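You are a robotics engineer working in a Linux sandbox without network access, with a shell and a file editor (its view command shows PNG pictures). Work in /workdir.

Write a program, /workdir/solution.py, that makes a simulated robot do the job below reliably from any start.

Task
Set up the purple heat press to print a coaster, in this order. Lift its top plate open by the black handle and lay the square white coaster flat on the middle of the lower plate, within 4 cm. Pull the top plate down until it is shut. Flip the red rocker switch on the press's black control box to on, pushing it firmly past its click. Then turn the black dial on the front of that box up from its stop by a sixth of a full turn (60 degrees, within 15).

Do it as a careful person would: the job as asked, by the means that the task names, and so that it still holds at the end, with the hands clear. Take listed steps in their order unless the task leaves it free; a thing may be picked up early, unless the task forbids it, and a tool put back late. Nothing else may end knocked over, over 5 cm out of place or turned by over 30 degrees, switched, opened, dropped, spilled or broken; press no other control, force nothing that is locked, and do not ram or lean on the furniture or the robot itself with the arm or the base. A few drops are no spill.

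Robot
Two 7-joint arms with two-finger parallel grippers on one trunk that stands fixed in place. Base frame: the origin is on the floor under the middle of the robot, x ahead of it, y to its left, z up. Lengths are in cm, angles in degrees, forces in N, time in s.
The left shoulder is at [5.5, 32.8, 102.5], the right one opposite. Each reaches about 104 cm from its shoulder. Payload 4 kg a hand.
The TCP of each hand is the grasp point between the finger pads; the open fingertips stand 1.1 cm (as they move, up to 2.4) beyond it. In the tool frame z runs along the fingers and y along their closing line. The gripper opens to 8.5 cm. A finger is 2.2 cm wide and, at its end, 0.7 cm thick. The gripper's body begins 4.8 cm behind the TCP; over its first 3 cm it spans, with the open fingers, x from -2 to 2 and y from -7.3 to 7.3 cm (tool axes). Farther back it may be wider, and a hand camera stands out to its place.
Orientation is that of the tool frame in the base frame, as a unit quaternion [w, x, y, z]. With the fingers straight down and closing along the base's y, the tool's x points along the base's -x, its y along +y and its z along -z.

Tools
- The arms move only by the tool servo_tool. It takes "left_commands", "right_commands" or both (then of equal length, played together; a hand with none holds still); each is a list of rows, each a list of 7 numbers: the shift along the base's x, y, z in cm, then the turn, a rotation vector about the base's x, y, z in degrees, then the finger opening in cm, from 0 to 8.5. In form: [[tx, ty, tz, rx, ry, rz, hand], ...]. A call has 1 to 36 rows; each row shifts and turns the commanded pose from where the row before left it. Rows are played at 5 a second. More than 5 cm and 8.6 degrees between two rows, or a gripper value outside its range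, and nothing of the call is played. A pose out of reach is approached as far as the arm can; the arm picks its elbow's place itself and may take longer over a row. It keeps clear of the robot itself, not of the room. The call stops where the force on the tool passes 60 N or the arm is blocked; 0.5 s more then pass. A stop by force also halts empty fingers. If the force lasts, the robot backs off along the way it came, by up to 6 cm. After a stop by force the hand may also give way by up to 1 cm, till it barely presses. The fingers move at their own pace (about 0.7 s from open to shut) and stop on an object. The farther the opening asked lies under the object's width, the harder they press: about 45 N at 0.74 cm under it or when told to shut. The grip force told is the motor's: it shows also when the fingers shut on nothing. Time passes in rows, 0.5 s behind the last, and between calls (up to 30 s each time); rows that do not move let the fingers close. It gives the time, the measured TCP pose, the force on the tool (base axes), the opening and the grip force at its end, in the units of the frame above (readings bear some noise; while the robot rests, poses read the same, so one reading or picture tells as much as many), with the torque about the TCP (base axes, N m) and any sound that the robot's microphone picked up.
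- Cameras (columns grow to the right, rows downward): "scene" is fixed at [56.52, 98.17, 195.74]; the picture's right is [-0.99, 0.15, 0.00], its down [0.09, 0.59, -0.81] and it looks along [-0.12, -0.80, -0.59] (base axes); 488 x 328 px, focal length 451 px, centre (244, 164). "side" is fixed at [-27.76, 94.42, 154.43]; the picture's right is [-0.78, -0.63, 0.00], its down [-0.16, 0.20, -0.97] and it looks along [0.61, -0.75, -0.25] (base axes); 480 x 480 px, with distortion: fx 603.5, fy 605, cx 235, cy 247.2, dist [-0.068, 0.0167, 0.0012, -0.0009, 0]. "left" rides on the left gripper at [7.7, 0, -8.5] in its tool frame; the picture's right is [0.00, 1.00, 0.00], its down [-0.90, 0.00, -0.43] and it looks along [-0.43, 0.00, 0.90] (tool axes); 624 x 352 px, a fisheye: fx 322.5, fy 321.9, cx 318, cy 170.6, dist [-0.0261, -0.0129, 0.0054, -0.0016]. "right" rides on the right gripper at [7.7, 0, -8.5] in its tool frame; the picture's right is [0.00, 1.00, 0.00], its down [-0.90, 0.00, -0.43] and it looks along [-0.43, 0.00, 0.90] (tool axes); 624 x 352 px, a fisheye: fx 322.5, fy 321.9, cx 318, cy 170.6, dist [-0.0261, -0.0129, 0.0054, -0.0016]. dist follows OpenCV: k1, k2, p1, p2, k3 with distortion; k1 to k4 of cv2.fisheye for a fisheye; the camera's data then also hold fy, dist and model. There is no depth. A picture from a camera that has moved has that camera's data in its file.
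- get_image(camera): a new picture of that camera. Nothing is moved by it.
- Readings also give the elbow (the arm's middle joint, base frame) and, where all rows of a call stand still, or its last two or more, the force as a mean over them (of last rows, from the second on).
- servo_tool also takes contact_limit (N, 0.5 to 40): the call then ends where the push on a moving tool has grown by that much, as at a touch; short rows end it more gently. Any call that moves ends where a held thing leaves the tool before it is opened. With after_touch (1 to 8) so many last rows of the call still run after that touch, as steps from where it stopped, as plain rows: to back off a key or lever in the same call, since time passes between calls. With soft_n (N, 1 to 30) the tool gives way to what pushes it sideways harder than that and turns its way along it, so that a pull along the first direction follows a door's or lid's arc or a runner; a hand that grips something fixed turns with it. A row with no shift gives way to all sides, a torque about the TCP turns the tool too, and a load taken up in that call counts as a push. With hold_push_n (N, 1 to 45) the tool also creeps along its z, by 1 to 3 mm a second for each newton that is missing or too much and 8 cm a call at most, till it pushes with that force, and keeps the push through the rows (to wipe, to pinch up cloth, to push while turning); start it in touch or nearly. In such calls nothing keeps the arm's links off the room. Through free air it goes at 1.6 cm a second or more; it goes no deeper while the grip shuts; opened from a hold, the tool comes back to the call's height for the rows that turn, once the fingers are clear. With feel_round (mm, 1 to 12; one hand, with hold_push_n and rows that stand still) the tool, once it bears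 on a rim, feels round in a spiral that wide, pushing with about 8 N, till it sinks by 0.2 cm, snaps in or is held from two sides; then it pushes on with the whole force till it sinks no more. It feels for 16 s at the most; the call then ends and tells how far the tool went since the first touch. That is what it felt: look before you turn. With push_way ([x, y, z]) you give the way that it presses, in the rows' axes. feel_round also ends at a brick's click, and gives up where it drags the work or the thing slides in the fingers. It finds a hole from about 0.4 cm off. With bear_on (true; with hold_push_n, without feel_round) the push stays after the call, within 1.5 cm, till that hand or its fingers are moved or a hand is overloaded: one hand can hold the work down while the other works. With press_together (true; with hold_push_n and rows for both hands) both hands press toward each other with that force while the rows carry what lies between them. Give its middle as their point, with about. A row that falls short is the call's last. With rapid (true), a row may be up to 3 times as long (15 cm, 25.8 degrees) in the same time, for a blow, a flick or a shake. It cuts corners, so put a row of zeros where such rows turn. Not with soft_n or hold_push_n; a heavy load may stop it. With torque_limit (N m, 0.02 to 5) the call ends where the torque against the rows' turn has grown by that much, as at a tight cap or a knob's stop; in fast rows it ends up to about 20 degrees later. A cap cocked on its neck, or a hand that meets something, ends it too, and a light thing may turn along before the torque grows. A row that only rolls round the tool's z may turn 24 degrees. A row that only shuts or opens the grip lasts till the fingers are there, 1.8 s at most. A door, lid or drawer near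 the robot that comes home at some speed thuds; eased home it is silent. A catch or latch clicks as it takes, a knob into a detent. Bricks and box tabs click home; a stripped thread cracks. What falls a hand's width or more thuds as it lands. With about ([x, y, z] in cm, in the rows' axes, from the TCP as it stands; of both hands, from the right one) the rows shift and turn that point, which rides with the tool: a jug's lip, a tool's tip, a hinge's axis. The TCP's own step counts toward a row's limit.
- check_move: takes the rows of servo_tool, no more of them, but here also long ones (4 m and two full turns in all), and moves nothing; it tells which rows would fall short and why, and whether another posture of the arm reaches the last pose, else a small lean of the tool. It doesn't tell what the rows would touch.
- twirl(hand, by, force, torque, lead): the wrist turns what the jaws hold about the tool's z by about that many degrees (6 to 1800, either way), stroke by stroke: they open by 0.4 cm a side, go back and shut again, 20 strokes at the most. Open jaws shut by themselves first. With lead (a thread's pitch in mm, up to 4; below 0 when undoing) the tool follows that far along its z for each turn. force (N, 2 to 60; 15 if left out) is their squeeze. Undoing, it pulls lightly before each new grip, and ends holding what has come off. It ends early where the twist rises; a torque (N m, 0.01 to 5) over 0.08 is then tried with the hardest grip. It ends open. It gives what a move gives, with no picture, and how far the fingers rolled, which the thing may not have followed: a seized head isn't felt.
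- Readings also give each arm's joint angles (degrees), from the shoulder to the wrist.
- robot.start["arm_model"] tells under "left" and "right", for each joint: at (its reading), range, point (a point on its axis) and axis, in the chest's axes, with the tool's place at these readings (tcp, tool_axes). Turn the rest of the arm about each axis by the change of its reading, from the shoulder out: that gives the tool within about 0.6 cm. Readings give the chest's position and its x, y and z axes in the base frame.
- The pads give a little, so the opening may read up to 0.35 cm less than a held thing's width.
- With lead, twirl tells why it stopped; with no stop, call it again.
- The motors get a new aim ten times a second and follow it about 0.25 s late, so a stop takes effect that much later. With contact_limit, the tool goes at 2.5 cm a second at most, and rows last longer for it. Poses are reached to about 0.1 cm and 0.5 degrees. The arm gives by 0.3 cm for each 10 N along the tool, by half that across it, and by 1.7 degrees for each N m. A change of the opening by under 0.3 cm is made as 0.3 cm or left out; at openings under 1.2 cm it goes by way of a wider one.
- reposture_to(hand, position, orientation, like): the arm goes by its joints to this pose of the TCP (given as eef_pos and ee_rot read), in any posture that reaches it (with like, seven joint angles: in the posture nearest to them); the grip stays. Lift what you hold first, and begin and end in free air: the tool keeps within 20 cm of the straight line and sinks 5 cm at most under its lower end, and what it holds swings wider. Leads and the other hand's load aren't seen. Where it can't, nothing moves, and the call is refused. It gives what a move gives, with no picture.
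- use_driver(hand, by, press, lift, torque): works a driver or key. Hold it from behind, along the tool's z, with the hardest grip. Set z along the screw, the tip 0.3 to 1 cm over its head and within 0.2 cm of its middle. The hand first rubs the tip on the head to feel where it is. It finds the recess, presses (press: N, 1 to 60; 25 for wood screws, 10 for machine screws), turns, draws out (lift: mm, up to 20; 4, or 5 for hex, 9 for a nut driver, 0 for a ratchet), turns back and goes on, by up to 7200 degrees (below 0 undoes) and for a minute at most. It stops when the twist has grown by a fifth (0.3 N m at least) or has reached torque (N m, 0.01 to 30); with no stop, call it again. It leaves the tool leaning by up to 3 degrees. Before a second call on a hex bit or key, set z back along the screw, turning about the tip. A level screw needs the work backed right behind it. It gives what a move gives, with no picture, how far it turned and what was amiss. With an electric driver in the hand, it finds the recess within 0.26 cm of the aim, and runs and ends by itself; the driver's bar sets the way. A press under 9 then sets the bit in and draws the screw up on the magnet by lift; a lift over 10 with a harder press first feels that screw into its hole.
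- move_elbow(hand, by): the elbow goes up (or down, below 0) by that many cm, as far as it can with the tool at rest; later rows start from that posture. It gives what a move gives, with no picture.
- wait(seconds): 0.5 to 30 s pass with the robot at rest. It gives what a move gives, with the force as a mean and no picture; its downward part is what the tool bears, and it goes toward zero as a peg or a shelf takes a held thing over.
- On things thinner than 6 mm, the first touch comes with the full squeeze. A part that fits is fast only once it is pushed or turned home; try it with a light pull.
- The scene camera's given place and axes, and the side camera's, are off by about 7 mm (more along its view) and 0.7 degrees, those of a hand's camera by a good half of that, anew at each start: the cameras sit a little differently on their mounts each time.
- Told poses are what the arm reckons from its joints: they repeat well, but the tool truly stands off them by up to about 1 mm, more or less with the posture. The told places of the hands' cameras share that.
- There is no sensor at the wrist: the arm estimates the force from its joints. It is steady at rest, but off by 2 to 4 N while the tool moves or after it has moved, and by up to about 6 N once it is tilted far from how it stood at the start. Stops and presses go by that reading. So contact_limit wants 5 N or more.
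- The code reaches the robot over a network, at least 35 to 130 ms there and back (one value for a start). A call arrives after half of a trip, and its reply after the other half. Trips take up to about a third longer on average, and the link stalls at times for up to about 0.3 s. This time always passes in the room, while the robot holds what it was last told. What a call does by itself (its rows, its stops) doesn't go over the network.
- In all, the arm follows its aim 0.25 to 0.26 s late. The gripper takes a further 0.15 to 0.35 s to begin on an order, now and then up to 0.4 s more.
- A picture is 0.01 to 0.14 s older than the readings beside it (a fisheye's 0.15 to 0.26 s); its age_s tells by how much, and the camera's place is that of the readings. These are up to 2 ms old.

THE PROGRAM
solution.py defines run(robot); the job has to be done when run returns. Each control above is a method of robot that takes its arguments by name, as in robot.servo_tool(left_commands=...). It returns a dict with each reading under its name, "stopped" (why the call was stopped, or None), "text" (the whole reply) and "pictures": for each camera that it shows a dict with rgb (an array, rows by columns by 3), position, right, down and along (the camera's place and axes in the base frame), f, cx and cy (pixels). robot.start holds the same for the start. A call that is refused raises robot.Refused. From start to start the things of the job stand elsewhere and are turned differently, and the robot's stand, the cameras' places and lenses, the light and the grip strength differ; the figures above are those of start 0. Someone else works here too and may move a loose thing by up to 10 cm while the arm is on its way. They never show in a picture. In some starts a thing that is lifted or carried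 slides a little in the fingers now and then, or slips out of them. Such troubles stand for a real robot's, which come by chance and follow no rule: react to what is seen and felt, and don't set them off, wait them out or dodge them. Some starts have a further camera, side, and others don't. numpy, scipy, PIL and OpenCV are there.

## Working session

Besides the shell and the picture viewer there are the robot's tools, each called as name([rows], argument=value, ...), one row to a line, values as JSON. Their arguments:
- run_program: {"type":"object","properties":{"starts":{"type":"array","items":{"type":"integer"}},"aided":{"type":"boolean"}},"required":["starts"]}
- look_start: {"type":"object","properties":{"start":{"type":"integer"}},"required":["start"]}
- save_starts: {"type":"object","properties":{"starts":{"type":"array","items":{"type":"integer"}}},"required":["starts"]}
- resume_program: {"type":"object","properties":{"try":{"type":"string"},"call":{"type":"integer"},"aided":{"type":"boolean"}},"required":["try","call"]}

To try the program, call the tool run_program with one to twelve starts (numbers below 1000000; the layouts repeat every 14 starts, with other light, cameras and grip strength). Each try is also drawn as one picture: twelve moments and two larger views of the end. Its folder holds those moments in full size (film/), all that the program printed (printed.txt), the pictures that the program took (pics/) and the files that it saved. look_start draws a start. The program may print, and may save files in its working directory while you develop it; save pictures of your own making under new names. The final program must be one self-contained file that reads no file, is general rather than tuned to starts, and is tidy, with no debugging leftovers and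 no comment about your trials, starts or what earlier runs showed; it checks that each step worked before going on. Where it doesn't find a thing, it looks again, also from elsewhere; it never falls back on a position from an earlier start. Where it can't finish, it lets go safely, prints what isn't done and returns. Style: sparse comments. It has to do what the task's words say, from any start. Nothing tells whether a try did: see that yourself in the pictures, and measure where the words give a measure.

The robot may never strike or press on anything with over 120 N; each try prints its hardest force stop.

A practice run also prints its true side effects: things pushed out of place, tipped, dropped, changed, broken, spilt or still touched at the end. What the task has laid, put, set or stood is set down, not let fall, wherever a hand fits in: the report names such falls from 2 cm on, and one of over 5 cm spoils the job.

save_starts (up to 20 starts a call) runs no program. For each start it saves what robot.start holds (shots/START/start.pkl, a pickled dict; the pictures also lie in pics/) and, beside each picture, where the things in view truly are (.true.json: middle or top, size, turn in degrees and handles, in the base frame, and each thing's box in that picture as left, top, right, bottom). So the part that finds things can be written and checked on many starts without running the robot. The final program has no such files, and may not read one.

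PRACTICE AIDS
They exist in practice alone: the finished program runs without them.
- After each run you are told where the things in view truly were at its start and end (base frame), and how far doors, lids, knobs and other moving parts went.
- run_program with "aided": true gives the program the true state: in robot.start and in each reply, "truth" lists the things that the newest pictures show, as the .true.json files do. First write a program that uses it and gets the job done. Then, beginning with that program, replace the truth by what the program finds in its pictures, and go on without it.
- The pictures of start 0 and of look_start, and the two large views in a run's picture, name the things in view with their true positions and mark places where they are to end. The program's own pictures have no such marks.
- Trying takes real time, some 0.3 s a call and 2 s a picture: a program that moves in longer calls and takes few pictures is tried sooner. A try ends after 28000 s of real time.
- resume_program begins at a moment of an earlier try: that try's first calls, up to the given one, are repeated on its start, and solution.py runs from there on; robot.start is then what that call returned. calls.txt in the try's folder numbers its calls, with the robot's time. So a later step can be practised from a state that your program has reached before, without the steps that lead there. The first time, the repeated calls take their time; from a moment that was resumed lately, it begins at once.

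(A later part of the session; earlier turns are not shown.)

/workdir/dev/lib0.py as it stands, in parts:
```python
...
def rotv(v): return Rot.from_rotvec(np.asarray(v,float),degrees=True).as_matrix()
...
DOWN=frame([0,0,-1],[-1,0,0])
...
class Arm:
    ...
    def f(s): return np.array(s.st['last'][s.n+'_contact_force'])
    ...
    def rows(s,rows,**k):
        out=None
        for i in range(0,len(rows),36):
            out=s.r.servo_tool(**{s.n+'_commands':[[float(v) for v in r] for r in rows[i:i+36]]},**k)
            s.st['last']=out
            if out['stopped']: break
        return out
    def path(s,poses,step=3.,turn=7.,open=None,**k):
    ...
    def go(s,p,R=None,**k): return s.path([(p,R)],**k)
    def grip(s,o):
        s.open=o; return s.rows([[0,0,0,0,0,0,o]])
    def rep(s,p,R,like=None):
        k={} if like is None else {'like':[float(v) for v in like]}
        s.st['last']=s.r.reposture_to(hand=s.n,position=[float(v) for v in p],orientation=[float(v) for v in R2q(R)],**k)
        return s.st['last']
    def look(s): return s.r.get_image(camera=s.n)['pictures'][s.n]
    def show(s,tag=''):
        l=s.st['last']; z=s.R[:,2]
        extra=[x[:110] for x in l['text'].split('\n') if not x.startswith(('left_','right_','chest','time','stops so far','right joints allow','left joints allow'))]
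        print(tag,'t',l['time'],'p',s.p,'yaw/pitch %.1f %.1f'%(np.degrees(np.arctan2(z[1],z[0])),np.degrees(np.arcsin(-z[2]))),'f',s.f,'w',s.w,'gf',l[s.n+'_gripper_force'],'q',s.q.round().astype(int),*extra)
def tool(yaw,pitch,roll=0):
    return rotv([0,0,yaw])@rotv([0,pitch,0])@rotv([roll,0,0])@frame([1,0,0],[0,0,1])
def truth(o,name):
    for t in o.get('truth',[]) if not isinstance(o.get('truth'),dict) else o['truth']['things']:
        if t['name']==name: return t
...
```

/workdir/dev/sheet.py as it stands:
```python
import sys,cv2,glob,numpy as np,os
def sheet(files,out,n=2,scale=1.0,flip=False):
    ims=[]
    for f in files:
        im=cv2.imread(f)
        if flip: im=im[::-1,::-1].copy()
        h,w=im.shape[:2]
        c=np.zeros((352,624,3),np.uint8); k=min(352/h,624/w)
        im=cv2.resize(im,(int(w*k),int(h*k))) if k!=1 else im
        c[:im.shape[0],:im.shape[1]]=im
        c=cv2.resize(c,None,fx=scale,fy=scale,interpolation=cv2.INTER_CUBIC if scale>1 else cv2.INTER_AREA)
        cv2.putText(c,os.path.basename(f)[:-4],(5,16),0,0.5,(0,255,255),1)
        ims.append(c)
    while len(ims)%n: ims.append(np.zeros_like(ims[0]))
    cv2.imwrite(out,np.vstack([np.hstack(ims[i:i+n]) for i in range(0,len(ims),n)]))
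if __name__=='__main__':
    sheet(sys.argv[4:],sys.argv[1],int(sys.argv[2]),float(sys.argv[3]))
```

```bash
cd /workdir; D=$(ls -d runs/* | tail -1); head -16 $D/printed.txt | cut -c1-200; tail -1 $D/calls.txt
```

```text
out t 90.7 p [ 45.07 -49.86 109.93] yaw/pitch 75.0 0.2 f [-2.  -0.6 -0.1] w 3.0 gf 0.0 q [-82  62 -54  79 -35  96  25]
rep t 99.3 p [ 44.97 -40.04 112.03] yaw/pitch -0.1 60.0 f [ 0.7 -0.3  0.6] w 3.0 gf 0.1 q [ 69 -27  54 110  33  59 158]
pre t 102.0 p [ 50.88 -21.5  108.63] yaw/pitch -0.4 60.2 f [-0.2 -0.6  1.2] w 3.0 gf 0.0 q [ 82   2  63 106  12  46 155]
   coaster ([62.0, -23.4, 99.4], 180.0, 0)
pre t 103.5 p [ 60.88 -21.49 103.75] yaw/pitch 0.2 59.7 f [-0.4 -0.1  1.5] w 3.0 gf 0.1 q [ 44  18  38  97  -9  38 175]
   coaster ([62.0, -23.4, 99.4], 180.0, 0)
touch t 106.1 p [ 60.86 -21.42 102.3 ] yaw/pitch 0.7 59.7 f [-0.5  0.3  1.4] w 3.0 gf 0.1 q [ 33  18  22  99  -1  35 168] stopped in row 10 (right hand): the force on the tool changed by as much as wa
push t 107.5 p [ 61.02 -21.43 102.25] yaw/pitch 0.7 59.5 f [-2.6  0.1  6.5] w 3.0 gf 0.5 q [ 33  18  22  99   0  35 168]
drag t 110.1 p [ 61.31  -8.23 102.26] yaw/pitch 0.6 59.3 f [-0.8 -4.   9.5] w 3.0 gf 0.9 q [ 47  25  23  88   6  41 148]
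   coaster ([62.5, -10.2, 99.4], 180.0, 0)
up t 112.5 p [ 49.11  -8.09 108.65] yaw/pitch 0.6 59.6 f [-0.7 -0.7 -0.7] w 3.0 gf 0.1 q [ 61   9  22  97  19  51 132]
   coaster ([62.5, -10.2, 99.4], 180.0, 0)
a t 117.7 p [ 40.04 -24.91 130.09] yaw/pitch 0.1 45.1 f [ 0.3 -1.   0.1] w 4.47 gf 0.1 q [ 58 -22  11  92  36  77 136]
rep t 131.6 p [ 44.95 -15.02 130.02] yaw/pitch 0.1 45.3 f [-0.6  0.6  0.6] w 4.47 gf 0.1 q [  -5   -9  -39   82   20   68 -127]
at t 135.3 p [ 69.07  -9.98 129.58] yaw/pitch 0.3 44.8 f [-0.8 -0.8  0.2] w 4.47 gf 0.0 q [  10   29  -44   45   50   77 -130]
grip t 137.1 p [ 69.03 -10.04 129.44] yaw/pitch 0.2 44.8 f [-4.1 -2.   0.3] w 2.15 gf 45.0 q [  10   29  -44   45   50   77 -130]
105 158.1 s get_image
```

```bash
cd /workdir; cat > dev/x2.py <<'E'

def run(robot):
    st={'last':robot.start}
    L,A=Arm(robot,'left',st),Arm(robot,'right',st)
    px,py,pz=truth(robot.start,'heat press top platen')['pivot']
    O=np.array([px-80,py+10,0.])
    def RR(lean,tilt=15): return rotv([-lean,0,0])@tool(0,90-tilt,0)
    L.go([37,33,120],DOWN)
    R=RR(25); z=R[:,2]
    L.rep(O+[46,20,116],R,[20,20,-20,90,0,70,0]); L.show('rep')
    L.grip(0)
    sw=O+[53.2,9.5,92.8]
    g=sw-R@[1.1,0,2.4]
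    L.path([(g+[-1,0,0]-z*9,R),(g+[-1,0,0],R)],step=1.5); L.go(g+[-1,0,0],R); L.show('pre')
    L.rows([[.15,0,0,0,0,0,0]]*12,contact_limit=5); L.show('touch')
    for i in range(12):
        o=L.rows([[.1,0,0,0,0,0,0]]*2); L.show('push')
        if 'click' in o['text'] or o['stopped'] or abs(L.f[0])>30: break
    L.go(g+[-1,0,0],R,step=.5); L.go(L.p-z*8); L.show('up')
    L.grip(3.2)
    d=O+[52.5,15.2,93.8]
    R=RR(45); z=R[:,2]; g=d-z*1.5
    L.path([(g-z*8,R),(g-z*2,R)],step=1.5); L.go(g,R,step=.7); L.show('at'); robot.get_image(camera='scene')
    L.grip(0); L.show('grip')
    about=[float(v) for v in d-L.p]
    for i in range(6):
        L.rows([[0,0,0,5,0,0,0]]*2,about=[float(v) for v in d-L.p]); L.show('turn'); print('   tq',st['last']['left_torque'])
    robot.get_image(camera='scene')
    L.grip(3.2); L.go(L.p-L.R[:,2]*12); L.show('up')
E
cat dev/lib0.py dev/x2.py > solution.py
```

```text
(no output)
```

run_program(starts=[9], aided=true)

```text
start 9: the program ran to its end; ended at 40 s after 25 calls; force stops 0; side effects: none; picture: runs/009_start9/film.png
truly, at the start (base frame, cm): heat press top platen middle [68.4, -10.0, 102.4], turned to -0.0 degrees (shut 0.0, open 50.0); coaster blank middle [45.0, -16.0, 90.2], turned 65.0 degrees; heat press power switch middle [58.7, 9.5, 93.8], turned to -7.0 degrees (shut -7.0, open 7.0); heat press heat dial middle [58.0, 15.2, 93.8], turned to -0.0 degrees (shut 0.0, open 120.0); mug blank middle [47.0, 15.1, 94.8], turned -90.0 degrees; mug press jaw middle [61.9, 51.3, 97.0], turned to 80.0 degrees (shut 0.0, open 80.0); mug press power switch middle [61.7, 54.5, 93.8], turned to -7.0 degrees (shut -7.0, open 7.0); mug press heat dial middle [61.0, 60.2, 93.8], turned to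 -0.0 degrees (shut 0.0, open 120.0); press bench middle drawer middle [56.8, 45.0, 75.3], slid to 0.0 (shut 0.0, open 37.4); press cloth middle [49.0, 70.0, 90.3], its own corners [[55.6, 63.4, 90.1], [55.7, 64.0, 90.3], [55.3, 63.9, 90.4], [54.9, 63.5, 90.6]], 27% lying open
truly, at the end (base frame, cm): heat press top platen middle [68.4, -10.0, 102.4], turned to -0.0 degrees (shut 0.0, open 50.0); coaster blank middle [45.0, -16.0, 90.2], turned 65.0 degrees; heat press power switch middle [58.7, 9.5, 93.8], turned to 7.0 degrees (shut -7.0, open 7.0); heat press heat dial middle [58.0, 15.2, 93.8], turned to 60.4 degrees (shut 0.0, open 120.0); mug blank middle [47.0, 15.1, 94.8], turned -90.0 degrees; mug press jaw middle [61.9, 51.3, 97.0], turned to 80.0 degrees (shut 0.0, open 80.0); vinyl roll middle [50.5, 12.5, 62.6], turned -91.0 degrees; vinyl roll middle [50.6, 5.1, 62.6], turned -92.0 degrees
truly, parts that move: heat press top platen turns from 0 (shut) to 50 (open) degrees: -0 at the start, -0 to -0 on the way, -0 at the end; heat press power switch turns from -7 (shut) to 7 (open) degrees: -7 at the start, -7 to 7 on the way, 7 at the end; heat press heat dial turns from 0 (shut) to 120 (open) degrees: -0 at the start, -0 to 60.4 on the way, 60.4 at the end; mug press jaw turns from 0 (shut) to 80 (open) degrees: 80 at the start, 80 to 80 on the way, 80 at the end; mug press power switch turns from -7 (shut) to 7 (open) degrees: -7 at the start, -7 to -7 on the way, -7 at the end; mug press heat dial turns from 0 (shut) to 120 (open) degrees: -0 at the start, -0 to -0 on the way, -0 at the end; press bench middle drawer slides from 0 (shut) to 374 (open) mm: 0 at the start, 0 to 0 on the way, 0 at the end
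rep t 9.5 p [ 50.99  20.04 115.94] yaw/pitch -57.5 61.0 f [-1.8 -0.3 -2.6] w 8.51 gf 0.0 q [ -7   8  -9  84 -24  72  -1]
pre t 16.2 p [55.5  10.38 94.64] yaw/pitch -57.6 61.3 f [-1.  -1.3 -2.1] w 0.0 gf 21.8 q [  6  25 -10 102 -27  34   2]
touch t 18.9 p [56.56 10.37 94.7 ] yaw/pitch -58.3 61.5 f [-2.  -0.8 -1.6] w 0.0 gf 21.6 q [  6  26 -10 100 -26  36   2] stopped in row 10 (left hand): the force on the tool changed by as much as was asked; the commanded pose now l
push t 19.8 p [56.57 10.37 94.7 ] yaw/pitch -58.5 61.5 f [-4.6 -0.5 -1.2] w 0.0 gf 22.2 q [  6  27 -10  99 -26  36   2]
push t 20.8 p [56.6  10.37 94.7 ] yaw/pitch -59.0 61.6 f [-7.7  0.1  0. ] w 0.0 gf 22.2 q [  6  27  -9  99 -26  37   2]
push t 21.8 p [56.81 10.36 94.64] yaw/pitch -58.6 61.7 f [-6.6  1.9  0.3] w 0.0 gf 21.7 q [  6  27  -9  99 -26  37   2] heard: click
up t 24.1 p [ 53.83  13.67 101.64] yaw/pitch -57.0 60.8 f [ 0.  -2.8 -3.6] w 0.0 gf 22.1 q [  2  17  -9 100 -26  45   2]
at t 29.4 p [57.16 16.21 94.83] yaw/pitch -69.5 43.0 f [ 1.4 -1.1 -1.2] w 3.2 gf 0.1 q [-18  32 -17 105 -56  44  40]
grip t 30.8 p [57.14 16.2  94.85] yaw/pitch -69.5 43.0 f [ 1.3 -1.  -0.5] w 1.92 gf 26.5 q [-18  32 -17 105 -56  44  40]
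turn t 31.8 p [57.12 15.99 95.02] yaw/pitch -65.0 52.2 f [ 2.7 -2.2 -1.6] w 1.92 gf 27.4 q [ -8  28 -11 103 -46  41  27]
   tq [-0.12, 0.32, -0.09]
turn t 32.8 p [57.15 15.75 95.15] yaw/pitch -58.0 61.5 f [-0.3 -6.2 -1.4] w 1.92 gf 26.6 q [  3  25  -4 100 -32  41  12]
   tq [0.08, 0.04, 0.37]
turn t 33.7 p [57.15 15.51 95.26] yaw/pitch -44.1 68.9 f [-0.5 -4.7  0.7] w 1.92 gf 26.8 q [ 15  25   4  97 -19  42  -2]
   tq [0.14, 0.14, 0.16]
turn t 34.7 p [57.14 15.23 95.31] yaw/pitch -17.5 74.0 f [-2.2 -4.2  0.6] w 1.92 gf 27.2 q [ 26  26  11  94  -7  45 -15]
   tq [-0.02, -0.01, 0.11]
turn t 35.6 p [57.14 14.96 95.29] yaw/pitch 18.4 74.1 f [-1.8 -3.   1.1] w 1.92 gf 26.5 q [ 36  28  16  90   4  51 -24]
   tq [-0.14, 0.02, 0.15]
turn t 36.6 p [57.15 14.7  95.24] yaw/pitch 43.9 68.6 f [-2.3 -3.4 -0.4] w 1.92 gf 26.9 q [ 44  32  20  85  11  57 -31] heard: click
   tq [-0.08, 0.02, 0.13]
up t 40.2 p [ 53.94  11.72 106.34] yaw/pitch 43.8 69.1 f [-0.9 -0.9 -2.3] w 3.2 gf 0.1 q [ 48  26  20  74  12  76 -31]
```

```bash
cd /workdir; D=$(ls -d runs/* | tail -1); head -12 $D/printed.txt | cut -c1-200
```

```text
rep t 9.5 p [ 50.99  20.04 115.94] yaw/pitch -57.5 61.0 f [-1.8 -0.3 -2.6] w 8.51 gf 0.0 q [ -7   8  -9  84 -24  72  -1]
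pre t 16.2 p [55.5  10.38 94.64] yaw/pitch -57.6 61.3 f [-1.  -1.3 -2.1] w 0.0 gf 21.8 q [  6  25 -10 102 -27  34   2]
touch t 18.9 p [56.56 10.37 94.7 ] yaw/pitch -58.3 61.5 f [-2.  -0.8 -1.6] w 0.0 gf 21.6 q [  6  26 -10 100 -26  36   2] stopped in row 10 (left hand): the force on the tool changed by as much as was 
push t 19.8 p [56.57 10.37 94.7 ] yaw/pitch -58.5 61.5 f [-4.6 -0.5 -1.2] w 0.0 gf 22.2 q [  6  27 -10  99 -26  36   2]
push t 20.8 p [56.6  10.37 94.7 ] yaw/pitch -59.0 61.6 f [-7.7  0.1  0. ] w 0.0 gf 22.2 q [  6  27  -9  99 -26  37   2]
push t 21.8 p [56.81 10.36 94.64] yaw/pitch -58.6 61.7 f [-6.6  1.9  0.3] w 0.0 gf 21.7 q [  6  27  -9  99 -26  37   2] heard: click
up t 24.1 p [ 53.83  13.67 101.64] yaw/pitch -57.0 60.8 f [ 0.  -2.8 -3.6] w 0.0 gf 22.1 q [  2  17  -9 100 -26  45   2]
at t 29.4 p [57.16 16.21 94.83] yaw/pitch -69.5 43.0 f [ 1.4 -1.1 -1.2] w 3.2 gf 0.1 q [-18  32 -17 105 -56  44  40]
grip t 30.8 p [57.14 16.2  94.85] yaw/pitch -69.5 43.0 f [ 1.3 -1.  -0.5] w 1.92 gf 26.5 q [-18  32 -17 105 -56  44  40]
turn t 31.8 p [57.12 15.99 95.02] yaw/pitch -65.0 52.2 f [ 2.7 -2.2 -1.6] w 1.92 gf 27.4 q [ -8  28 -11 103 -46  41  27]
   tq [-0.12, 0.32, -0.09]
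turn t 32.8 p [57.15 15.75 95.15] yaw/pitch -58.0 61.5 f [-0.3 -6.2 -1.4] w 1.92 gf 26.6 q [  3  25  -4 100 -32  41  12]
```

```bash
cd /workdir
cat > dev/x3.py <<'E'

def run(robot):
    import sys
    sys.stdout=open('log.txt','w',buffering=1)
    st={'last':robot.start}
    L,A=Arm(robot,'left',st),Arm(robot,'right',st)
    px,py,pz=truth(robot.start,'heat press top platen')['pivot']
    O=np.array([px-18,py,90.])
    pics={'0'+k:v for k,v in robot.start['pictures'].items()}
    def snap(n,a): a.show(n); pics[n]=a.look()
    def hp(ang):
        a=np.radians(17.82+ang); return np.array([px-29.41*np.cos(a),py,pz+29.41*np.sin(a)])
    def RR(lean,tilt=15,roll=0): return rotv([-lean,0,0])@tool(0,90-tilt,roll)
    L.go([37,33,121],DOWN)
    L.go(O+[-20,24,26],tool(0,68,195)); snap('L1',L)
    L.go(O+[-17,22,16],tool(0,58,190)); snap('L2',L)
    L.go([37,36,121],DOWN)
    L.rep(O+[-22,24,24],tool(0,50,0),[20,0,-20,110,0,40,0]); snap('L3',L)
    L.go(O+[-17,22,15],tool(0,48,0)); snap('L4',L)
    L.go([37,36,121],tool(0,80,0))
    A.go([37,-33,121],DOWN)
    A.go(O+[-22,-22,30],tool(0,78,155)); snap('R1',A)
    A.go(O+[-24,-8,33],tool(0,55,110)); snap('R2',A)
    sh=np.array([5.5,-32.8,102.5])
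    def ori(ang):
        for pitch in np.arange(80-.6*ang,20,-1.):
            R=tool(0,pitch,0)@rotv([12,0,0])@rotv([0,0,90])
            if np.linalg.norm(hp(ang)-31*R[:,2]-sh)<71: break
        return R
    R=ori(0); A.open=5.5
    A.go(hp(0)-R[:,2]*7+[-1,0,0],R); snap('R3',A)
    A.go(hp(0)+R[:,2]*.5,R,step=1.5); A.show('at')
    A.grip(0); A.show('grip')
    pp=hp(0); R0=R
    for ang in (1,2,3,4,5,6,7,8,10,20,30,40,45,50):
        R=ori(ang if ang>8 else 0)
        d=hp(ang)-pp; w=Rot.from_matrix(R@R0.T).as_rotvec(degrees=True); pp=hp(ang); R0=R
        n=2 if ang<20 else 4
        o=A.rows([[*(d/n),*(w/n),0]]*n); A.show('open %d'%ang)
        if o['stopped']: break
    A.grip(4.5); A.go(A.p-A.R[:,2]*6); A.go(A.p+[-8,0,0]); A.show('away')
    A.go(O+[-22,-8,30],tool(0,55,110)); snap('R4',A)
    pickle.dump({'pics':pics,'O':O,'truth':robot.start['truth']},open('data.pkl','wb'))
E
cat dev/lib0.py dev/x3.py > solution.py
```

```text
(no output)
```

run_program(starts=[2,3,5,6,7,9,10,11], aided=true)

```text
start 2: the program ran to its end; ended at 58 s after 39 calls; force stops 0; side effects: none; picture: runs/010_start2/film.png
truly, at the start (base frame, cm): heat press top platen middle [78.4, -10.0, 102.4], turned to -0.0 degrees (shut 0.0, open 50.0); coaster blank middle [56.1, 3.3, 90.2], turned 55.0 degrees; heat press power switch middle [68.7, 9.5, 93.8], turned to -7.0 degrees (shut -7.0, open 7.0); heat press heat dial middle [68.0, 15.2, 93.8], turned to -0.0 degrees (shut 0.0, open 120.0); mug blank middle [57.0, 36.7, 94.8], turned -90.0 degrees; mug press jaw middle [71.9, 51.3, 97.0], turned to 80.0 degrees (shut 0.0, open 80.0)
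truly, at the end (base frame, cm): heat press top platen middle [83.9, -10.0, 114.8], turned to 48.4 degrees (shut 0.0, open 50.0); coaster blank middle [56.1, 3.3, 90.2], turned 55.0 degrees; heat press lower platen top [77.0, -10.0, 99.2], turned -90.0 degrees; heat press power switch middle [68.7, 9.5, 93.8], turned to -7.0 degrees (shut -7.0, open 7.0); heat press heat dial middle [68.0, 15.2, 93.8], turned to -0.0 degrees (shut 0.0, open 120.0); mug blank middle [57.0, 36.7, 94.8], turned -90.0 degrees
truly, parts that move: heat press top platen turns from 0 (shut) to 50 (open) degrees: -0 at the start, -0 to 48.4 on the way, 48.4 at the end; heat press power switch turns from -7 (shut) to 7 (open) degrees: -7 at the start, -7 to -7 on the way, -7 at the end; heat press heat dial turns from 0 (shut) to 120 (open) degrees: -0 at the start, -0 to -0 on the way, -0 at the end; mug press jaw turns from 0 (shut) to 80 (open) degrees: 80 at the start, 80 to 80 on the way, 80 at the end; press bench middle drawer slides from 0 (shut) to 374 (open) mm: 0 at the start, 0 to 0 on the way, 0 at the end

start 3: the program ran to its end; ended at 51 s after 39 calls; force stops 0; side effects: none; picture: runs/010_start3/film.png
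truly, at the start (base frame, cm): heat press top platen middle [73.4, -5.0, 102.4], turned to -0.0 degrees (shut 0.0, open 50.0); coaster blank middle [49.6, -24.1, 90.2], turned 162.0 degrees; heat press power switch middle [63.7, 14.5, 93.8], turned to -7.0 degrees (shut -7.0, open 7.0); heat press heat dial middle [63.0, 20.2, 93.8], turned to -0.0 degrees (shut 0.0, open 120.0); mug blank middle [52.0, 21.2, 94.8], turned -90.0 degrees; mug press jaw middle [66.9, 56.3, 97.0], turned to 80.0 degrees (shut 0.0, open 80.0)
truly, at the end (base frame, cm): heat press top platen middle [73.4, -5.0, 102.4], turned to -0.0 degrees (shut 0.0, open 50.0); coaster blank middle [49.6, -24.1, 90.2], turned 162.0 degrees; heat press power switch middle [63.7, 14.5, 93.8], turned to -7.0 degrees (shut -7.0, open 7.0); heat press heat dial middle [63.0, 20.2, 93.8], turned to -0.0 degrees (shut 0.0, open 120.0); mug blank middle [52.0, 21.2, 94.8], turned -90.0 degrees; mug press jaw middle [66.9, 56.3, 97.0], turned to 80.0 degrees (shut 0.0, open 80.0)
truly, parts that move: heat press top platen turns from 0 (shut) to 50 (open) degrees: -0 at the start, -0 to -0 on the way, -0 at the end; heat press power switch turns from -7 (shut) to 7 (open) degrees: -7 at the start, -7 to -7 on the way, -7 at the end; heat press heat dial turns from 0 (shut) to 120 (open) degrees: -0 at the start, -0 to -0 on the way, -0 at the end; mug press jaw turns from 0 (shut) to 80 (open) degrees: 80 at the start, 80 to 80 on the way, 80 at the end; press bench middle drawer slides from 0 (shut) to 374 (open) mm: 0 at the start, 0 to 0 on the way, 0 at the end

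start 5: the program ran to its end; ended at 52 s after 39 calls; force stops 0; side effects: none; picture: runs/010_start5/film.png
truly, at the start (base frame, cm): heat press top platen middle [63.4, -15.0, 102.4], turned to -0.0 degrees (shut 0.0, open 50.0); coaster blank middle [39.5, -11.8, 90.2], turned 109.0 degrees; heat press power switch middle [53.7, 4.5, 93.8], turned to -7.0 degrees (shut -7.0, open 7.0); heat press heat dial middle [53.0, 10.2, 93.8], turned to -0.0 degrees (shut 0.0, open 120.0); mug blank middle [42.0, 13.9, 94.8], turned -90.0 degrees; mug press jaw middle [56.9, 46.3, 97.0], turned to 80.0 degrees (shut 0.0, open 80.0); mug press heat dial middle [56.0, 55.2, 93.8], turned to -0.0 degrees (shut 0.0, open 120.0); press cloth middle [44.0, 65.0, 90.3], its own corners [[50.6, 58.4, 90.1], [50.7, 59.0, 90.3], [50.3, 58.9, 90.4], [49.9, 58.5, 90.6]], 27% lying open; press bench middle drawer middle [51.8, 40.0, 75.3], slid to 0.0 (shut 0.0, open 37.4)
truly, at the end (base frame, cm): heat press top platen middle [63.4, -15.0, 102.4], turned to -0.0 degrees (shut 0.0, open 50.0); coaster blank middle [39.5, -11.8, 90.2], turned 109.0 degrees; heat press power switch middle [53.7, 4.5, 93.8], turned to -7.0 degrees (shut -7.0, open 7.0); heat press heat dial middle [53.0, 10.2, 93.8], turned to -0.0 degrees (shut 0.0, open 120.0); mug press jaw middle [56.9, 46.3, 97.0], turned to 80.0 degrees (shut 0.0, open 80.0); mug blank middle [42.0, 13.9, 94.8], turned -90.0 degrees; press cloth middle [44.0, 65.0, 90.3], its own corners [[50.6, 58.4, 90.1], [50.7, 59.0, 90.3], [50.3, 58.9, 90.4], [49.9, 58.5, 90.6]], 27% lying open
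truly, parts that move: heat press top platen turns from 0 (shut) to 50 (open) degrees: -0 at the start, -0 to -0 on the way, -0 at the end; heat press power switch turns from -7 (shut) to 7 (open) degrees: -7 at the start, -7 to -7 on the way, -7 at the end; heat press heat dial turns from 0 (shut) to 120 (open) degrees: -0 at the start, -0 to -0 on the way, -0 at the end; mug press jaw turns from 0 (shut) to 80 (open) degrees: 80 at the start, 80 to 80 on the way, 80 at the end; mug press heat dial turns from 0 (shut) to 120 (open) degrees: -0 at the start, -0 to -0 on the way, -0 at the end; press bench middle drawer slides from 0 (shut) to 374 (open) mm: 0 at the start, 0 to 0 on the way, 0 at the end

start 6: the program ran to its end; ended at 50 s after 39 calls; force stops 0; side effects: none; picture: runs/010_start6/film.png
truly, at the start (base frame, cm): heat press top platen middle [68.4, 0.0, 102.4], turned to -0.0 degrees (shut 0.0, open 50.0); coaster blank middle [45.8, -23.3, 90.2], turned 89.0 degrees; heat press power switch middle [58.7, 19.5, 93.8], turned to -7.0 degrees (shut -7.0, open 7.0); heat press heat dial middle [58.0, 25.2, 93.8], turned to -0.0 degrees (shut 0.0, open 120.0); mug blank middle [47.0, 29.9, 94.8], turned -90.0 degrees; mug press jaw middle [61.9, 61.3, 97.0], turned to 80.0 degrees (shut 0.0, open 80.0); mug press power switch middle [61.7, 64.5, 93.8], turned to -7.0 degrees (shut -7.0, open 7.0)
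truly, at the end (base frame, cm): heat press top platen middle [74.0, 0.0, 114.9], turned to 48.7 degrees (shut 0.0, open 50.0); coaster blank middle [45.8, -23.3, 90.2], turned 89.0 degrees; heat press lower platen top [67.0, 0.0, 99.2], turned -90.0 degrees; heat press power switch middle [58.7, 19.5, 93.8], turned to -7.0 degrees (shut -7.0, open 7.0); heat press heat dial middle [58.0, 25.2, 93.8], turned to -0.0 degrees (shut 0.0, open 120.0); mug blank middle [47.0, 29.9, 94.8], turned -90.0 degrees; mug press jaw middle [61.9, 61.3, 97.0], turned to 80.0 degrees (shut 0.0, open 80.0)
truly, parts that move: heat press top platen turns from 0 (shut) to 50 (open) degrees: -0 at the start, -0 to 48.7 on the way, 48.7 at the end; heat press power switch turns from -7 (shut) to 7 (open) degrees: -7 at the start, -7 to -7 on the way, -7 at the end; heat press heat dial turns from 0 (shut) to 120 (open) degrees: -0 at the start, -0 to -0 on the way, -0 at the end; mug press jaw turns from 0 (shut) to 80 (open) degrees: 80 at the start, 80 to 80 on the way, 80 at the end; mug press power switch turns from -7 (shut) to 7 (open) degrees: -7 at the start, -7 to -7 on the way, -7 at the end; press bench middle drawer slides from 0 (shut) to 374 (open) mm: 0 at the start, 0 to 0 on the way, 0 at the end

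start 7: the program ran to its end; ended at 50 s after 39 calls; force stops 0; side effects: none; picture: runs/010_start7/film.png
truly, at the start (base frame, cm): heat press top platen middle [58.4, -5.0, 102.4], turned to -0.0 degrees (shut 0.0, open 50.0); coaster blank middle [35.0, -12.4, 90.2], turned -83.0 degrees; heat press power switch middle [48.7, 14.5, 93.8], turned to -7.0 degrees (shut -7.0, open 7.0); heat press heat dial middle [48.0, 20.2, 93.8], turned to -0.0 degrees (shut 0.0, open 120.0); mug blank middle [37.0, 13.6, 94.8], turned -90.0 degrees; mug press jaw middle [51.9, 56.3, 97.0], turned to 80.0 degrees (shut 0.0, open 80.0); mug press heat dial middle [51.0, 65.2, 93.8], turned to -0.0 degrees (shut 0.0, open 120.0); press bench middle drawer middle [46.8, 50.0, 75.3], slid to 0.0 (shut 0.0, open 37.4)
truly, at the end (base frame, cm): heat press top platen middle [64.1, -5.0, 115.0], turned to 49.1 degrees (shut 0.0, open 50.0); coaster blank middle [35.0, -12.4, 90.2], turned -83.0 degrees; heat press lower platen top [57.0, -5.0, 99.2], turned -90.0 degrees; heat press power switch middle [48.7, 14.5, 93.8], turned to -7.0 degrees (shut -7.0, open 7.0); heat press heat dial middle [48.0, 20.2, 93.8], turned to -0.0 degrees (shut 0.0, open 120.0); mug blank middle [37.0, 13.6, 94.8], turned -90.0 degrees; mug press jaw middle [51.9, 56.3, 97.0], turned to 80.0 degrees (shut 0.0, open 80.0)
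truly, parts that move: heat press top platen turns from 0 (shut) to 50 (open) degrees: -0 at the start, -0 to 49.1 on the way, 49.1 at the end; heat press power switch turns from -7 (shut) to 7 (open) degrees: -7 at the start, -7 to -7 on the way, -7 at the end; heat press heat dial turns from 0 (shut) to 120 (open) degrees: -0 at the start, -0 to -0 on the way, -0 at the end; mug press jaw turns from 0 (shut) to 80 (open) degrees: 80 at the start, 80 to 80 on the way, 80 at the end; mug press heat dial turns from 0 (shut) to 120 (open) degrees: -0 at the start, -0 to -0 on the way, -0 at the end; press bench middle drawer slides from 0 (shut) to 374 (open) mm: 0 at the start, 0 to 0 on the way, 0 at the end

start 9: the program ran to its end; ended at 52 s after 39 calls; force stops 0; side effects: none; picture: runs/010_start9/film.png
truly, at the start (base frame, cm): heat press top platen middle [68.4, -10.0, 102.4], turned to -0.0 degrees (shut 0.0, open 50.0); coaster blank middle [45.0, -16.0, 90.2], turned 65.0 degrees; heat press power switch middle [58.7, 9.5, 93.8], turned to -7.0 degrees (shut -7.0, open 7.0); heat press heat dial middle [58.0, 15.2, 93.8], turned to -0.0 degrees (shut 0.0, open 120.0); mug blank middle [47.0, 15.1, 94.8], turned -90.0 degrees; mug press jaw middle [61.9, 51.3, 97.0], turned to 80.0 degrees (shut 0.0, open 80.0); mug press power switch middle [61.7, 54.5, 93.8], turned to -7.0 degrees (shut -7.0, open 7.0); mug press heat dial middle [61.0, 60.2, 93.8], turned to -0.0 degrees (shut 0.0, open 120.0); press bench middle drawer middle [56.8, 45.0, 75.3], slid to 0.0 (shut 0.0, open 37.4); press cloth middle [49.0, 70.0, 90.3], its own corners [[55.6, 63.4, 90.1], [55.7, 64.0, 90.3], [55.3, 63.9, 90.4], [54.9, 63.5, 90.6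]], 27% lying open
truly, at the end (base frame, cm): heat press top platen middle [74.0, -10.0, 114.9], turned to 49.0 degrees (shut 0.0, open 50.0); coaster blank middle [45.0, -16.0, 90.2], turned 65.0 degrees; heat press lower platen top [67.0, -10.0, 99.2], turned -90.0 degrees; heat press power switch middle [58.7, 9.5, 93.8], turned to -7.0 degrees (shut -7.0, open 7.0); heat press heat dial middle [58.0, 15.2, 93.8], turned to -0.0 degrees (shut 0.0, open 120.0); mug blank middle [47.0, 15.1, 94.8], turned -90.0 degrees; mug press jaw middle [61.9, 51.3, 97.0], turned to 80.0 degrees (shut 0.0, open 80.0); mug press power switch middle [61.7, 54.5, 93.8], turned to -7.0 degrees (shut -7.0, open 7.0); mug press heat dial middle [61.0, 60.2, 93.8], turned to -0.0 degrees (shut 0.0, open 120.0)
truly, parts that move: heat press top platen turns from 0 (shut) to 50 (open) degrees: -0 at the start, -0 to 49 on the way, 49 at the end; heat press power switch turns from -7 (shut) to 7 (open) degrees: -7 at the start, -7 to -7 on the way, -7 at the end; heat press heat dial turns from 0 (shut) to 120 (open) degrees: -0 at the start, -0 to -0 on the way, -0 at the end; mug press jaw turns from 0 (shut) to 80 (open) degrees: 80 at the start, 80 to 80 on the way, 80 at the end; mug press power switch turns from -7 (shut) to 7 (open) degrees: -7 at the start, -7 to -7 on the way, -7 at the end; mug press heat dial turns from 0 (shut) to 120 (open) degrees: -0 at the start, -0 to -0 on the way, -0 at the end; press bench middle drawer slides from 0 (shut) to 374 (open) mm: 0 at the start, 0 to 0 on the way, 0 at the end

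start 10: the program ran to its end; ended at 44 s after 39 calls; force stops 0; side effects: none; picture: runs/010_start10/film.png
truly, at the start (base frame, cm): heat press top platen middle [63.4, -15.0, 102.4], turned to -0.0 degrees (shut 0.0, open 50.0); coaster blank middle [43.1, -27.8, 90.2], turned -174.0 degrees; heat press power switch middle [53.7, 4.5, 93.8], turned to -7.0 degrees (shut -7.0, open 7.0); heat press heat dial middle [53.0, 10.2, 93.8], turned to -0.0 degrees (shut 0.0, open 120.0); mug press jaw middle [56.9, 46.3, 97.0], turned to 80.0 degrees (shut 0.0, open 80.0); mug press heat dial middle [56.0, 55.2, 93.8], turned to -0.0 degrees (shut 0.0, open 120.0); mug blank middle [42.0, 1.6, 94.8], turned -90.0 degrees; press cloth middle [44.0, 65.0, 90.3], its own corners [[50.6, 58.4, 90.1], [50.7, 59.0, 90.3], [50.3, 58.9, 90.4], [49.9, 58.5, 90.6]], 27% lying open; press bench middle drawer middle [51.8, 40.0, 75.3], slid to 0.0 (shut 0.0, open 37.4)
truly, at the end (base frame, cm): heat press top platen middle [63.4, -15.0, 102.4], turned to -0.0 degrees (shut 0.0, open 50.0); coaster blank middle [43.1, -27.8, 90.2], turned -174.0 degrees; heat press power switch middle [53.7, 4.5, 93.8], turned to -7.0 degrees (shut -7.0, open 7.0); heat press heat dial middle [53.0, 10.2, 93.8], turned to -0.0 degrees (shut 0.0, open 120.0); mug press jaw middle [56.9, 46.3, 97.0], turned to 80.0 degrees (shut 0.0, open 80.0); mug blank middle [42.0, 1.6, 94.8], turned -90.0 degrees; press cloth middle [44.0, 65.0, 90.3], its own corners [[50.6, 58.4, 90.1], [50.7, 59.0, 90.3], [50.3, 58.9, 90.4], [49.9, 58.5, 90.6]], 27% lying open
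truly, parts that move: heat press top platen turns from 0 (shut) to 50 (open) degrees: -0 at the start, -0 to -0 on the way, -0 at the end; heat press power switch turns from -7 (shut) to 7 (open) degrees: -7 at the start, -7 to -7 on the way, -7 at the end; heat press heat dial turns from 0 (shut) to 120 (open) degrees: -0 at the start, -0 to -0 on the way, -0 at the end; mug press jaw turns from 0 (shut) to 80 (open) degrees: 80 at the start, 80 to 80 on the way, 80 at the end; mug press heat dial turns from 0 (shut) to 120 (open) degrees: -0 at the start, -0 to -0 on the way, -0 at the end; press bench middle drawer slides from 0 (shut) to 374 (open) mm: 0 at the start, 0 to 0 on the way, 0 at the end

start 11: the program ran to its end; ended at 47 s after 39 calls; force stops 0; side effects: none; picture: runs/010_start11/film.png
truly, at the start (base frame, cm): heat press top platen middle [58.4, -10.0, 102.4], turned to -0.0 degrees (shut 0.0, open 50.0); coaster blank middle [36.2, -3.7, 90.2], turned 126.0 degrees; heat press power switch middle [48.7, 9.5, 93.8], turned to -7.0 degrees (shut -7.0, open 7.0); heat press heat dial middle [48.0, 15.2, 93.8], turned to -0.0 degrees (shut 0.0, open 120.0); mug blank middle [37.0, 42.1, 94.8], turned -90.0 degrees; mug press jaw middle [51.9, 51.3, 97.0], turned to 80.0 degrees (shut 0.0, open 80.0); mug press heat dial middle [51.0, 60.2, 93.8], turned to -0.0 degrees (shut 0.0, open 120.0); press bench middle drawer middle [46.8, 45.0, 75.3], slid to 0.0 (shut 0.0, open 37.4); press cloth middle [39.0, 70.0, 90.3], its own corners [[45.6, 63.4, 90.1], [45.7, 64.0, 90.3], [45.3, 63.9, 90.4], [44.9, 63.5, 90.6]], 27% lying open
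truly, at the end (base frame, cm): heat press top platen middle [58.4, -10.0, 102.4], turned to -0.0 degrees (shut 0.0, open 50.0); coaster blank middle [36.2, -3.7, 90.2], turned 126.0 degrees; heat press power switch middle [48.7, 9.5, 93.8], turned to -7.0 degrees (shut -7.0, open 7.0); heat press heat dial middle [48.0, 15.2, 93.8], turned to -0.0 degrees (shut 0.0, open 120.0); mug blank middle [37.0, 42.1, 94.8], turned -90.0 degrees; mug press jaw middle [51.9, 51.3, 97.0], turned to 80.0 degrees (shut 0.0, open 80.0)
truly, parts that move: heat press top platen turns from 0 (shut) to 50 (open) degrees: -0 at the start, -0 to -0 on the way, -0 at the end; heat press power switch turns from -7 (shut) to 7 (open) degrees: -7 at the start, -7 to -7 on the way, -7 at the end; heat press heat dial turns from 0 (shut) to 120 (open) degrees: -0 at the start, -0 to -0 on the way, -0 at the end; mug press jaw turns from 0 (shut) to 80 (open) degrees: 80 at the start, 80 to 80 on the way, 80 at the end; mug press heat dial turns from 0 (shut) to 120 (open) degrees: -0 at the start, -0 to -0 on the way, -0 at the end; press bench middle drawer slides from 0 (shut) to 374 (open) mm: 0 at the start, 0 to 0 on the way, 0 at the end
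```

```bash
cd /workdir; for s in 2 3 5 6 7 9 10 11; do echo "== $s"; grep -E "^(grip|open [1-8] |open 10|open 20)" runs/010_start$s/log.txt | sed -E 's/ q \[.*\]//; s/ t [0-9.]+//; s/yaw\/pitch//' | awk 'NR==1||NR>=4' | cut -c1-130; grep -h "out of reach" runs/010_start$s/log.txt | cut -c1-20; done
```

```text
== 2
grip p [ 67.06  -9.9  111.02]  52.6 74.4 f [-2.3  0.1  3.7] w 2.12 gf 37.7
open 3 p [ 67.06  -9.9  111.03]  53.9 75.2 f [-22.5  -5.2 -16.5] w 2.12 gf 37.3
open 4 p [ 67.19  -9.88 111.39]  56.0 75.6 f [-23.7  -4.7 -19.1] w 2.12 gf 38.3
open 5 p [ 67.38  -9.9  111.99]  56.5 75.7 f [-23.4  -5.4 -18.9] w 2.12 gf 38.0
open 6 p [ 67.75  -9.92 113.05]  55.0 75.6 f [-16.9  -2.7 -10.4] w 2.12 gf 37.4
open 7 p [ 68.1   -9.89 113.92]  54.4 75.2 f [-10.6  -1.7  -3.4] w 2.12 gf 37.8
open 8 p [ 68.29  -9.9  114.37]  54.3 75.1 f [-9.9 -0.6 -2.9] w 2.12 gf 37.7
open 10 p [ 68.74  -9.91 115.48]  36.4 69.0 f [-8.5  1.  -2.3] w 2.15 gf 38.0
open 20 p [ 71.35  -9.91 120.04]  26.1 60.9 f [-13.7  -1.1  -0.8] w 2.15 gf 37.3
== 3
grip p [ 49.56 -12.07 121.89]  5.1 58.1 f [2.2 0.7 1.2] w 0.0 gf 17.6
open 3 p [ 49.51 -12.   122.52]  4.6 57.6 f [ 2.5 -0.4  1.8] w 0.0 gf 18.3
open 4 p [ 49.51 -12.01 122.52]  4.6 57.6 f [ 2.6 -0.4  1.7] w 0.0 gf 18.2 right hand out of reach, approached as far as the arm c
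open 5 p [ 49.63 -11.99 122.86]  4.8 57.4 f [3.9 0.  1.5] w 0.0 gf 17.8
open 6 p [ 49.63 -11.99 122.87]  4.8 57.4 f [3.8 0.  1.5] w 0.0 gf 18.2 right hand out of reach, approached as far as the arm can:
open 7 p [ 49.72 -11.95 123.1 ]  4.5 56.9 f [ 3.1 -0.1  0.7] w 0.0 gf 17.6
open 8 p [ 49.72 -11.96 123.1 ]  4.5 56.9 f [ 3.  -0.1  0.7] w 0.0 gf 17.8 right hand out of reach, approached as far as the arm c
open 10 p [ 50.1  -12.   124.12]  4.2 51.1 f [ 1.2  0.7 -0.7] w 0.0 gf 17.9
open 20 p [ 50.82 -11.98 125.33]  4.0 49.3 f [2.1 1.9 0.6] w 0.0 gf 17.8 right hand out of reach, approached as far as the arm can
R3 t 29.7 p [ 49.24 
at t 30.7 p [ 49.56 
open 2 t 34.2 p [ 49
open 4 t 36.0 p [ 49
open 6 t 38.0 p [ 49
open 8 t 39.8 p [ 49
open 20 t 41.8 p [ 5
open 30 t 42.6 p [ 5
open 40 t 43.3 p [ 5
open 45 t 44.3 p [ 5
open 50 t 45.3 p [ 5
== 5
grip p [ 42.31 -20.36 120.71]  11.7 62.8 f [-0.1 -0.5 -0.8] w 0.0 gf 33.4
open 3 p [ 42.3  -20.23 121.41]  11.8 62.8 f [-0.4 -0.4  0.3] w 0.0 gf 33.6
open 4 p [ 42.3  -20.23 121.4 ]  11.8 62.8 f [-0.5 -0.3  0.5] w 0.0 gf 34.0 right hand out of reach, approached as far as the arm 
open 5 p [ 42.38 -20.16 121.71]  11.9 62.1 f [-0.1 -1.  -0.7] w 0.0 gf 34.4
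open 6 p [ 42.39 -20.16 121.69]  12.1 62.2 f [-0.1 -1.  -0.7] w 0.0 gf 34.1 right hand out of reach, approached as far as the arm 
open 7 p [ 42.48 -20.07 122.  ]  11.6 62.2 f [ 0.4  1.4 -0.5] w 0.0 gf 33.0
open 8 p [ 42.49 -20.07 121.99]  11.6 62.2 f [ 0.4  1.4 -0.5] w 0.0 gf 33.9 right hand out of reach, approached as far as the arm 
open 10 p [ 42.93 -20.06 122.99]  9.9 55.9 f [-1.3  2.3 -0.3] w 0.0 gf 34.0
open 20 p [ 43.57 -20.04 123.83]  9.4 54.5 f [0.7 0.6 0.3] w 0.0 gf 33.7 right hand out of reach, approached as far as the arm can
R3 t 30.5 p [ 41.91 
at t 31.4 p [ 42.31 
open 2 t 34.9 p [ 42
open 4 t 36.8 p [ 42
open 6 t 38.8 p [ 42
open 8 t 40.8 p [ 42
open 20 t 42.8 p [ 4
open 30 t 43.6 p [ 4
open 40 t 44.5 p [ 4
open 45 t 45.5 p [ 4
open 50 t 46.5 p [ 4
== 6
grip p [5.7050e+01 1.0000e-01 1.1099e+02]  50.5 74.4 f [-3.7  0.3 -2.8] w 2.12 gf 31.5
open 3 p [5.704e+01 1.000e-01 1.110e+02]  51.7 75.2 f [-13.9  -4.1 -22.3] w 2.12 gf 32.2
open 4 p [5.7110e+01 9.0000e-02 1.1123e+02]  53.1 75.4 f [-18.3  -5.  -26.2] w 2.12 gf 32.0
open 5 p [5.7250e+01 1.0000e-01 1.1172e+02]  53.3 75.6 f [-19.4  -6.2 -27. ] w 2.12 gf 31.3
open 6 p [5.7580e+01 7.0000e-02 1.1261e+02]  52.7 75.4 f [-16.5  -5.  -21.2] w 2.12 gf 31.9
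open 7 p [5.8060e+01 9.0000e-02 1.1387e+02]  52.5 74.9 f [-11.4  -2.5  -9.9] w 2.12 gf 31.9
open 8 p [5.8310e+01 8.0000e-02 1.1449e+02]  52.4 74.8 f [-8.  -1.1 -7.8] w 2.12 gf 31.6
open 10 p [5.8710e+01 8.0000e-02 1.1541e+02]  38.9 70.7 f [-9.2 -1.3 -7.6] w 2.16 gf 31.4
open 20 p [6.1300e+01 1.0000e-01 1.2002e+02]  30.5 65.5 f [-15.6  -2.8  -1.7] w 2.16 gf 32.3
== 7
grip p [ 47.08  -4.93 110.88]  50.2 74.3 f [ 0.5 -0.2  1.2] w 2.11 gf 27.8
open 3 p [ 47.08  -4.89 111.05]  51.3 75.3 f [-10.7  -4.3 -22.7] w 2.11 gf 27.7
open 4 p [ 47.09  -4.83 111.48]  51.8 75.4 f [-13.7  -3.9 -25. ] w 2.16 gf 28.1
open 5 p [ 47.26  -4.85 112.04]  51.8 75.4 f [-14.4  -3.2 -23.9] w 2.16 gf 28.1
open 6 p [ 47.48  -4.84 112.7 ]  51.8 75.3 f [-14.7  -2.7 -19.9] w 2.16 gf 27.8
open 7 p [ 47.89  -4.86 113.8 ]  51.2 75.1 f [-12.3  -1.2 -10.3] w 2.16 gf 28.2
open 8 p [ 48.21  -4.83 114.55]  52.0 74.8 f [-7.3 -0.5 -7.1] w 2.16 gf 27.4
open 10 p [ 48.56  -4.83 115.56]  39.1 70.2 f [-11.7  -0.7  -4. ] w 2.16 gf 28.2
open 20 p [ 51.27  -4.82 120.05]  31.3 65.6 f [-12.   -3.3  -0.8] w 2.16 gf 27.5
== 9
grip p [ 57.07  -9.88 110.97]  50.2 74.3 f [1.  1.2 0.5] w 2.11 gf 26.8
open 3 p [ 57.06  -9.88 110.99]  52.1 75.1 f [-11.4  -3.3 -21.8] w 2.11 gf 26.6
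open 4 p [ 57.16  -9.86 111.37]  52.7 75.3 f [-13.6  -2.6 -23.9] w 2.11 gf 27.1
open 5 p [ 57.33  -9.86 111.93]  52.7 75.4 f [-15.   -3.7 -24.5] w 2.11 gf 26.6
open 6 p [ 57.65  -9.88 112.82]  52.2 75.3 f [-10.4  -3.4 -18.2] w 2.11 gf 26.8
open 7 p [ 58.11  -9.87 113.96]  51.2 75.0 f [-5.3 -1.5 -7.7] w 2.11 gf 26.9
open 8 p [ 58.32  -9.87 114.47]  51.2 75.0 f [-5.7 -2.1 -5.8] w 2.11 gf 26.1
open 10 p [ 58.71  -9.9  115.43]  38.6 70.6 f [-8.9 -1.1 -6.1] w 2.16 gf 26.8
open 20 p [ 61.28  -9.86 120.03]  30.1 65.5 f [-12.3  -0.5  -3.4] w 2.16 gf 26.8
== 10
grip p [ 42.3  -20.43 120.72]  11.5 63.0 f [-0.8  0.1  0.3] w 0.0 gf 27.2
open 3 p [ 42.31 -20.34 121.34]  12.0 62.7 f [-0.4  1.4 -0.6] w 0.0 gf 27.1
open 4 p [ 42.31 -20.34 121.34]  12.0 62.7 f [-0.4  1.4 -0.6] w 0.0 gf 26.8 right hand out of reach, approached as far as the arm 
open 5 p [ 42.43 -20.21 121.63]  11.8 62.4 f [-1.1  0.6  0.2] w 0.0 gf 27.4
open 6 p [ 42.44 -20.22 121.61]  11.8 62.4 f [-1.   0.6  0.1] w 0.0 gf 27.0 right hand out of reach, approached as far as the arm 
open 7 p [ 42.52 -20.13 121.98]  12.7 62.2 f [-0.1  1.4  0.2] w 0.0 gf 27.3
open 8 p [ 42.52 -20.13 121.98]  12.7 62.2 f [-0.1  1.4  0.2] w 0.0 gf 27.2 right hand out of reach, approached as far as the arm 
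open 10 p [ 42.92 -20.15 122.95]  10.2 56.1 f [-0.5  2.2  0.1] w 0.0 gf 26.7
open 20 p [ 43.57 -20.05 123.87]  9.5 54.6 f [-0.1  0.3  0.3] w 0.0 gf 26.3 right hand out of reach, approached as far as the arm 
R3 t 24.5 p [ 41.83 
at t 25.4 p [ 42.31 
open 2 t 28.7 p [ 42
open 4 t 30.6 p [ 42
open 6 t 32.4 p [ 42
open 8 t 34.3 p [ 42
open 20 t 36.2 p [ 4
open 30 t 36.9 p [ 4
open 40 t 37.7 p [ 4
open 45 t 38.6 p [ 4
open 50 t 39.5 p [ 4
== 11
grip p [ 41.78 -12.88 117.97]  29.7 70.2 f [-0.1  1.2  0.7] w 0.0 gf 22.5
open 3 p [ 41.82 -12.81 118.69]  29.4 69.7 f [-0.4  1.8 -0.3] w 0.0 gf 22.9
open 4 p [ 41.82 -12.81 118.68]  29.4 69.7 f [-0.4  1.7 -0.3] w 0.0 gf 22.2 right hand out of reach, approached as far as the arm 
open 5 p [ 41.91 -12.72 119.01]  30.4 69.2 f [ 1.3  1.1 -0.8] w 0.0 gf 22.7
open 6 p [ 41.91 -12.72 118.99]  30.5 69.1 f [ 1.3  1.1 -0.8] w 0.0 gf 22.9 right hand out of reach, approached as far as the arm 
open 7 p [ 41.98 -12.66 119.36]  30.4 69.2 f [-0.6  0.6  0. ] w 0.0 gf 22.3
open 8 p [ 41.99 -12.66 119.35]  30.4 69.1 f [-0.6  0.6  0. ] w 0.0 gf 22.9 right hand out of reach, approached as far as the arm 
open 10 p [ 42.35 -12.68 120.28]  23.0 63.6 f [ 0.4  1.5 -0.7] w 0.0 gf 22.1
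open 20 p [ 42.6  -12.63 120.77]  23.9 62.9 f [0.2 0.7 0.2] w 0.0 gf 22.6 right hand out of reach, approached as far as the arm ca
R3 t 27.4 p [ 40.78 
at t 28.4 p [ 41.79 
open 2 t 32.0 p [ 41
open 4 t 33.8 p [ 41
open 6 t 35.7 p [ 41
open 8 t 37.5 p [ 41
open 20 t 39.2 p [ 4
open 30 t 40.0 p [ 4
open 40 t 40.7 p [ 4
open 45 t 41.7 p [ 4
open 50 t 42.6 p [ 4
```

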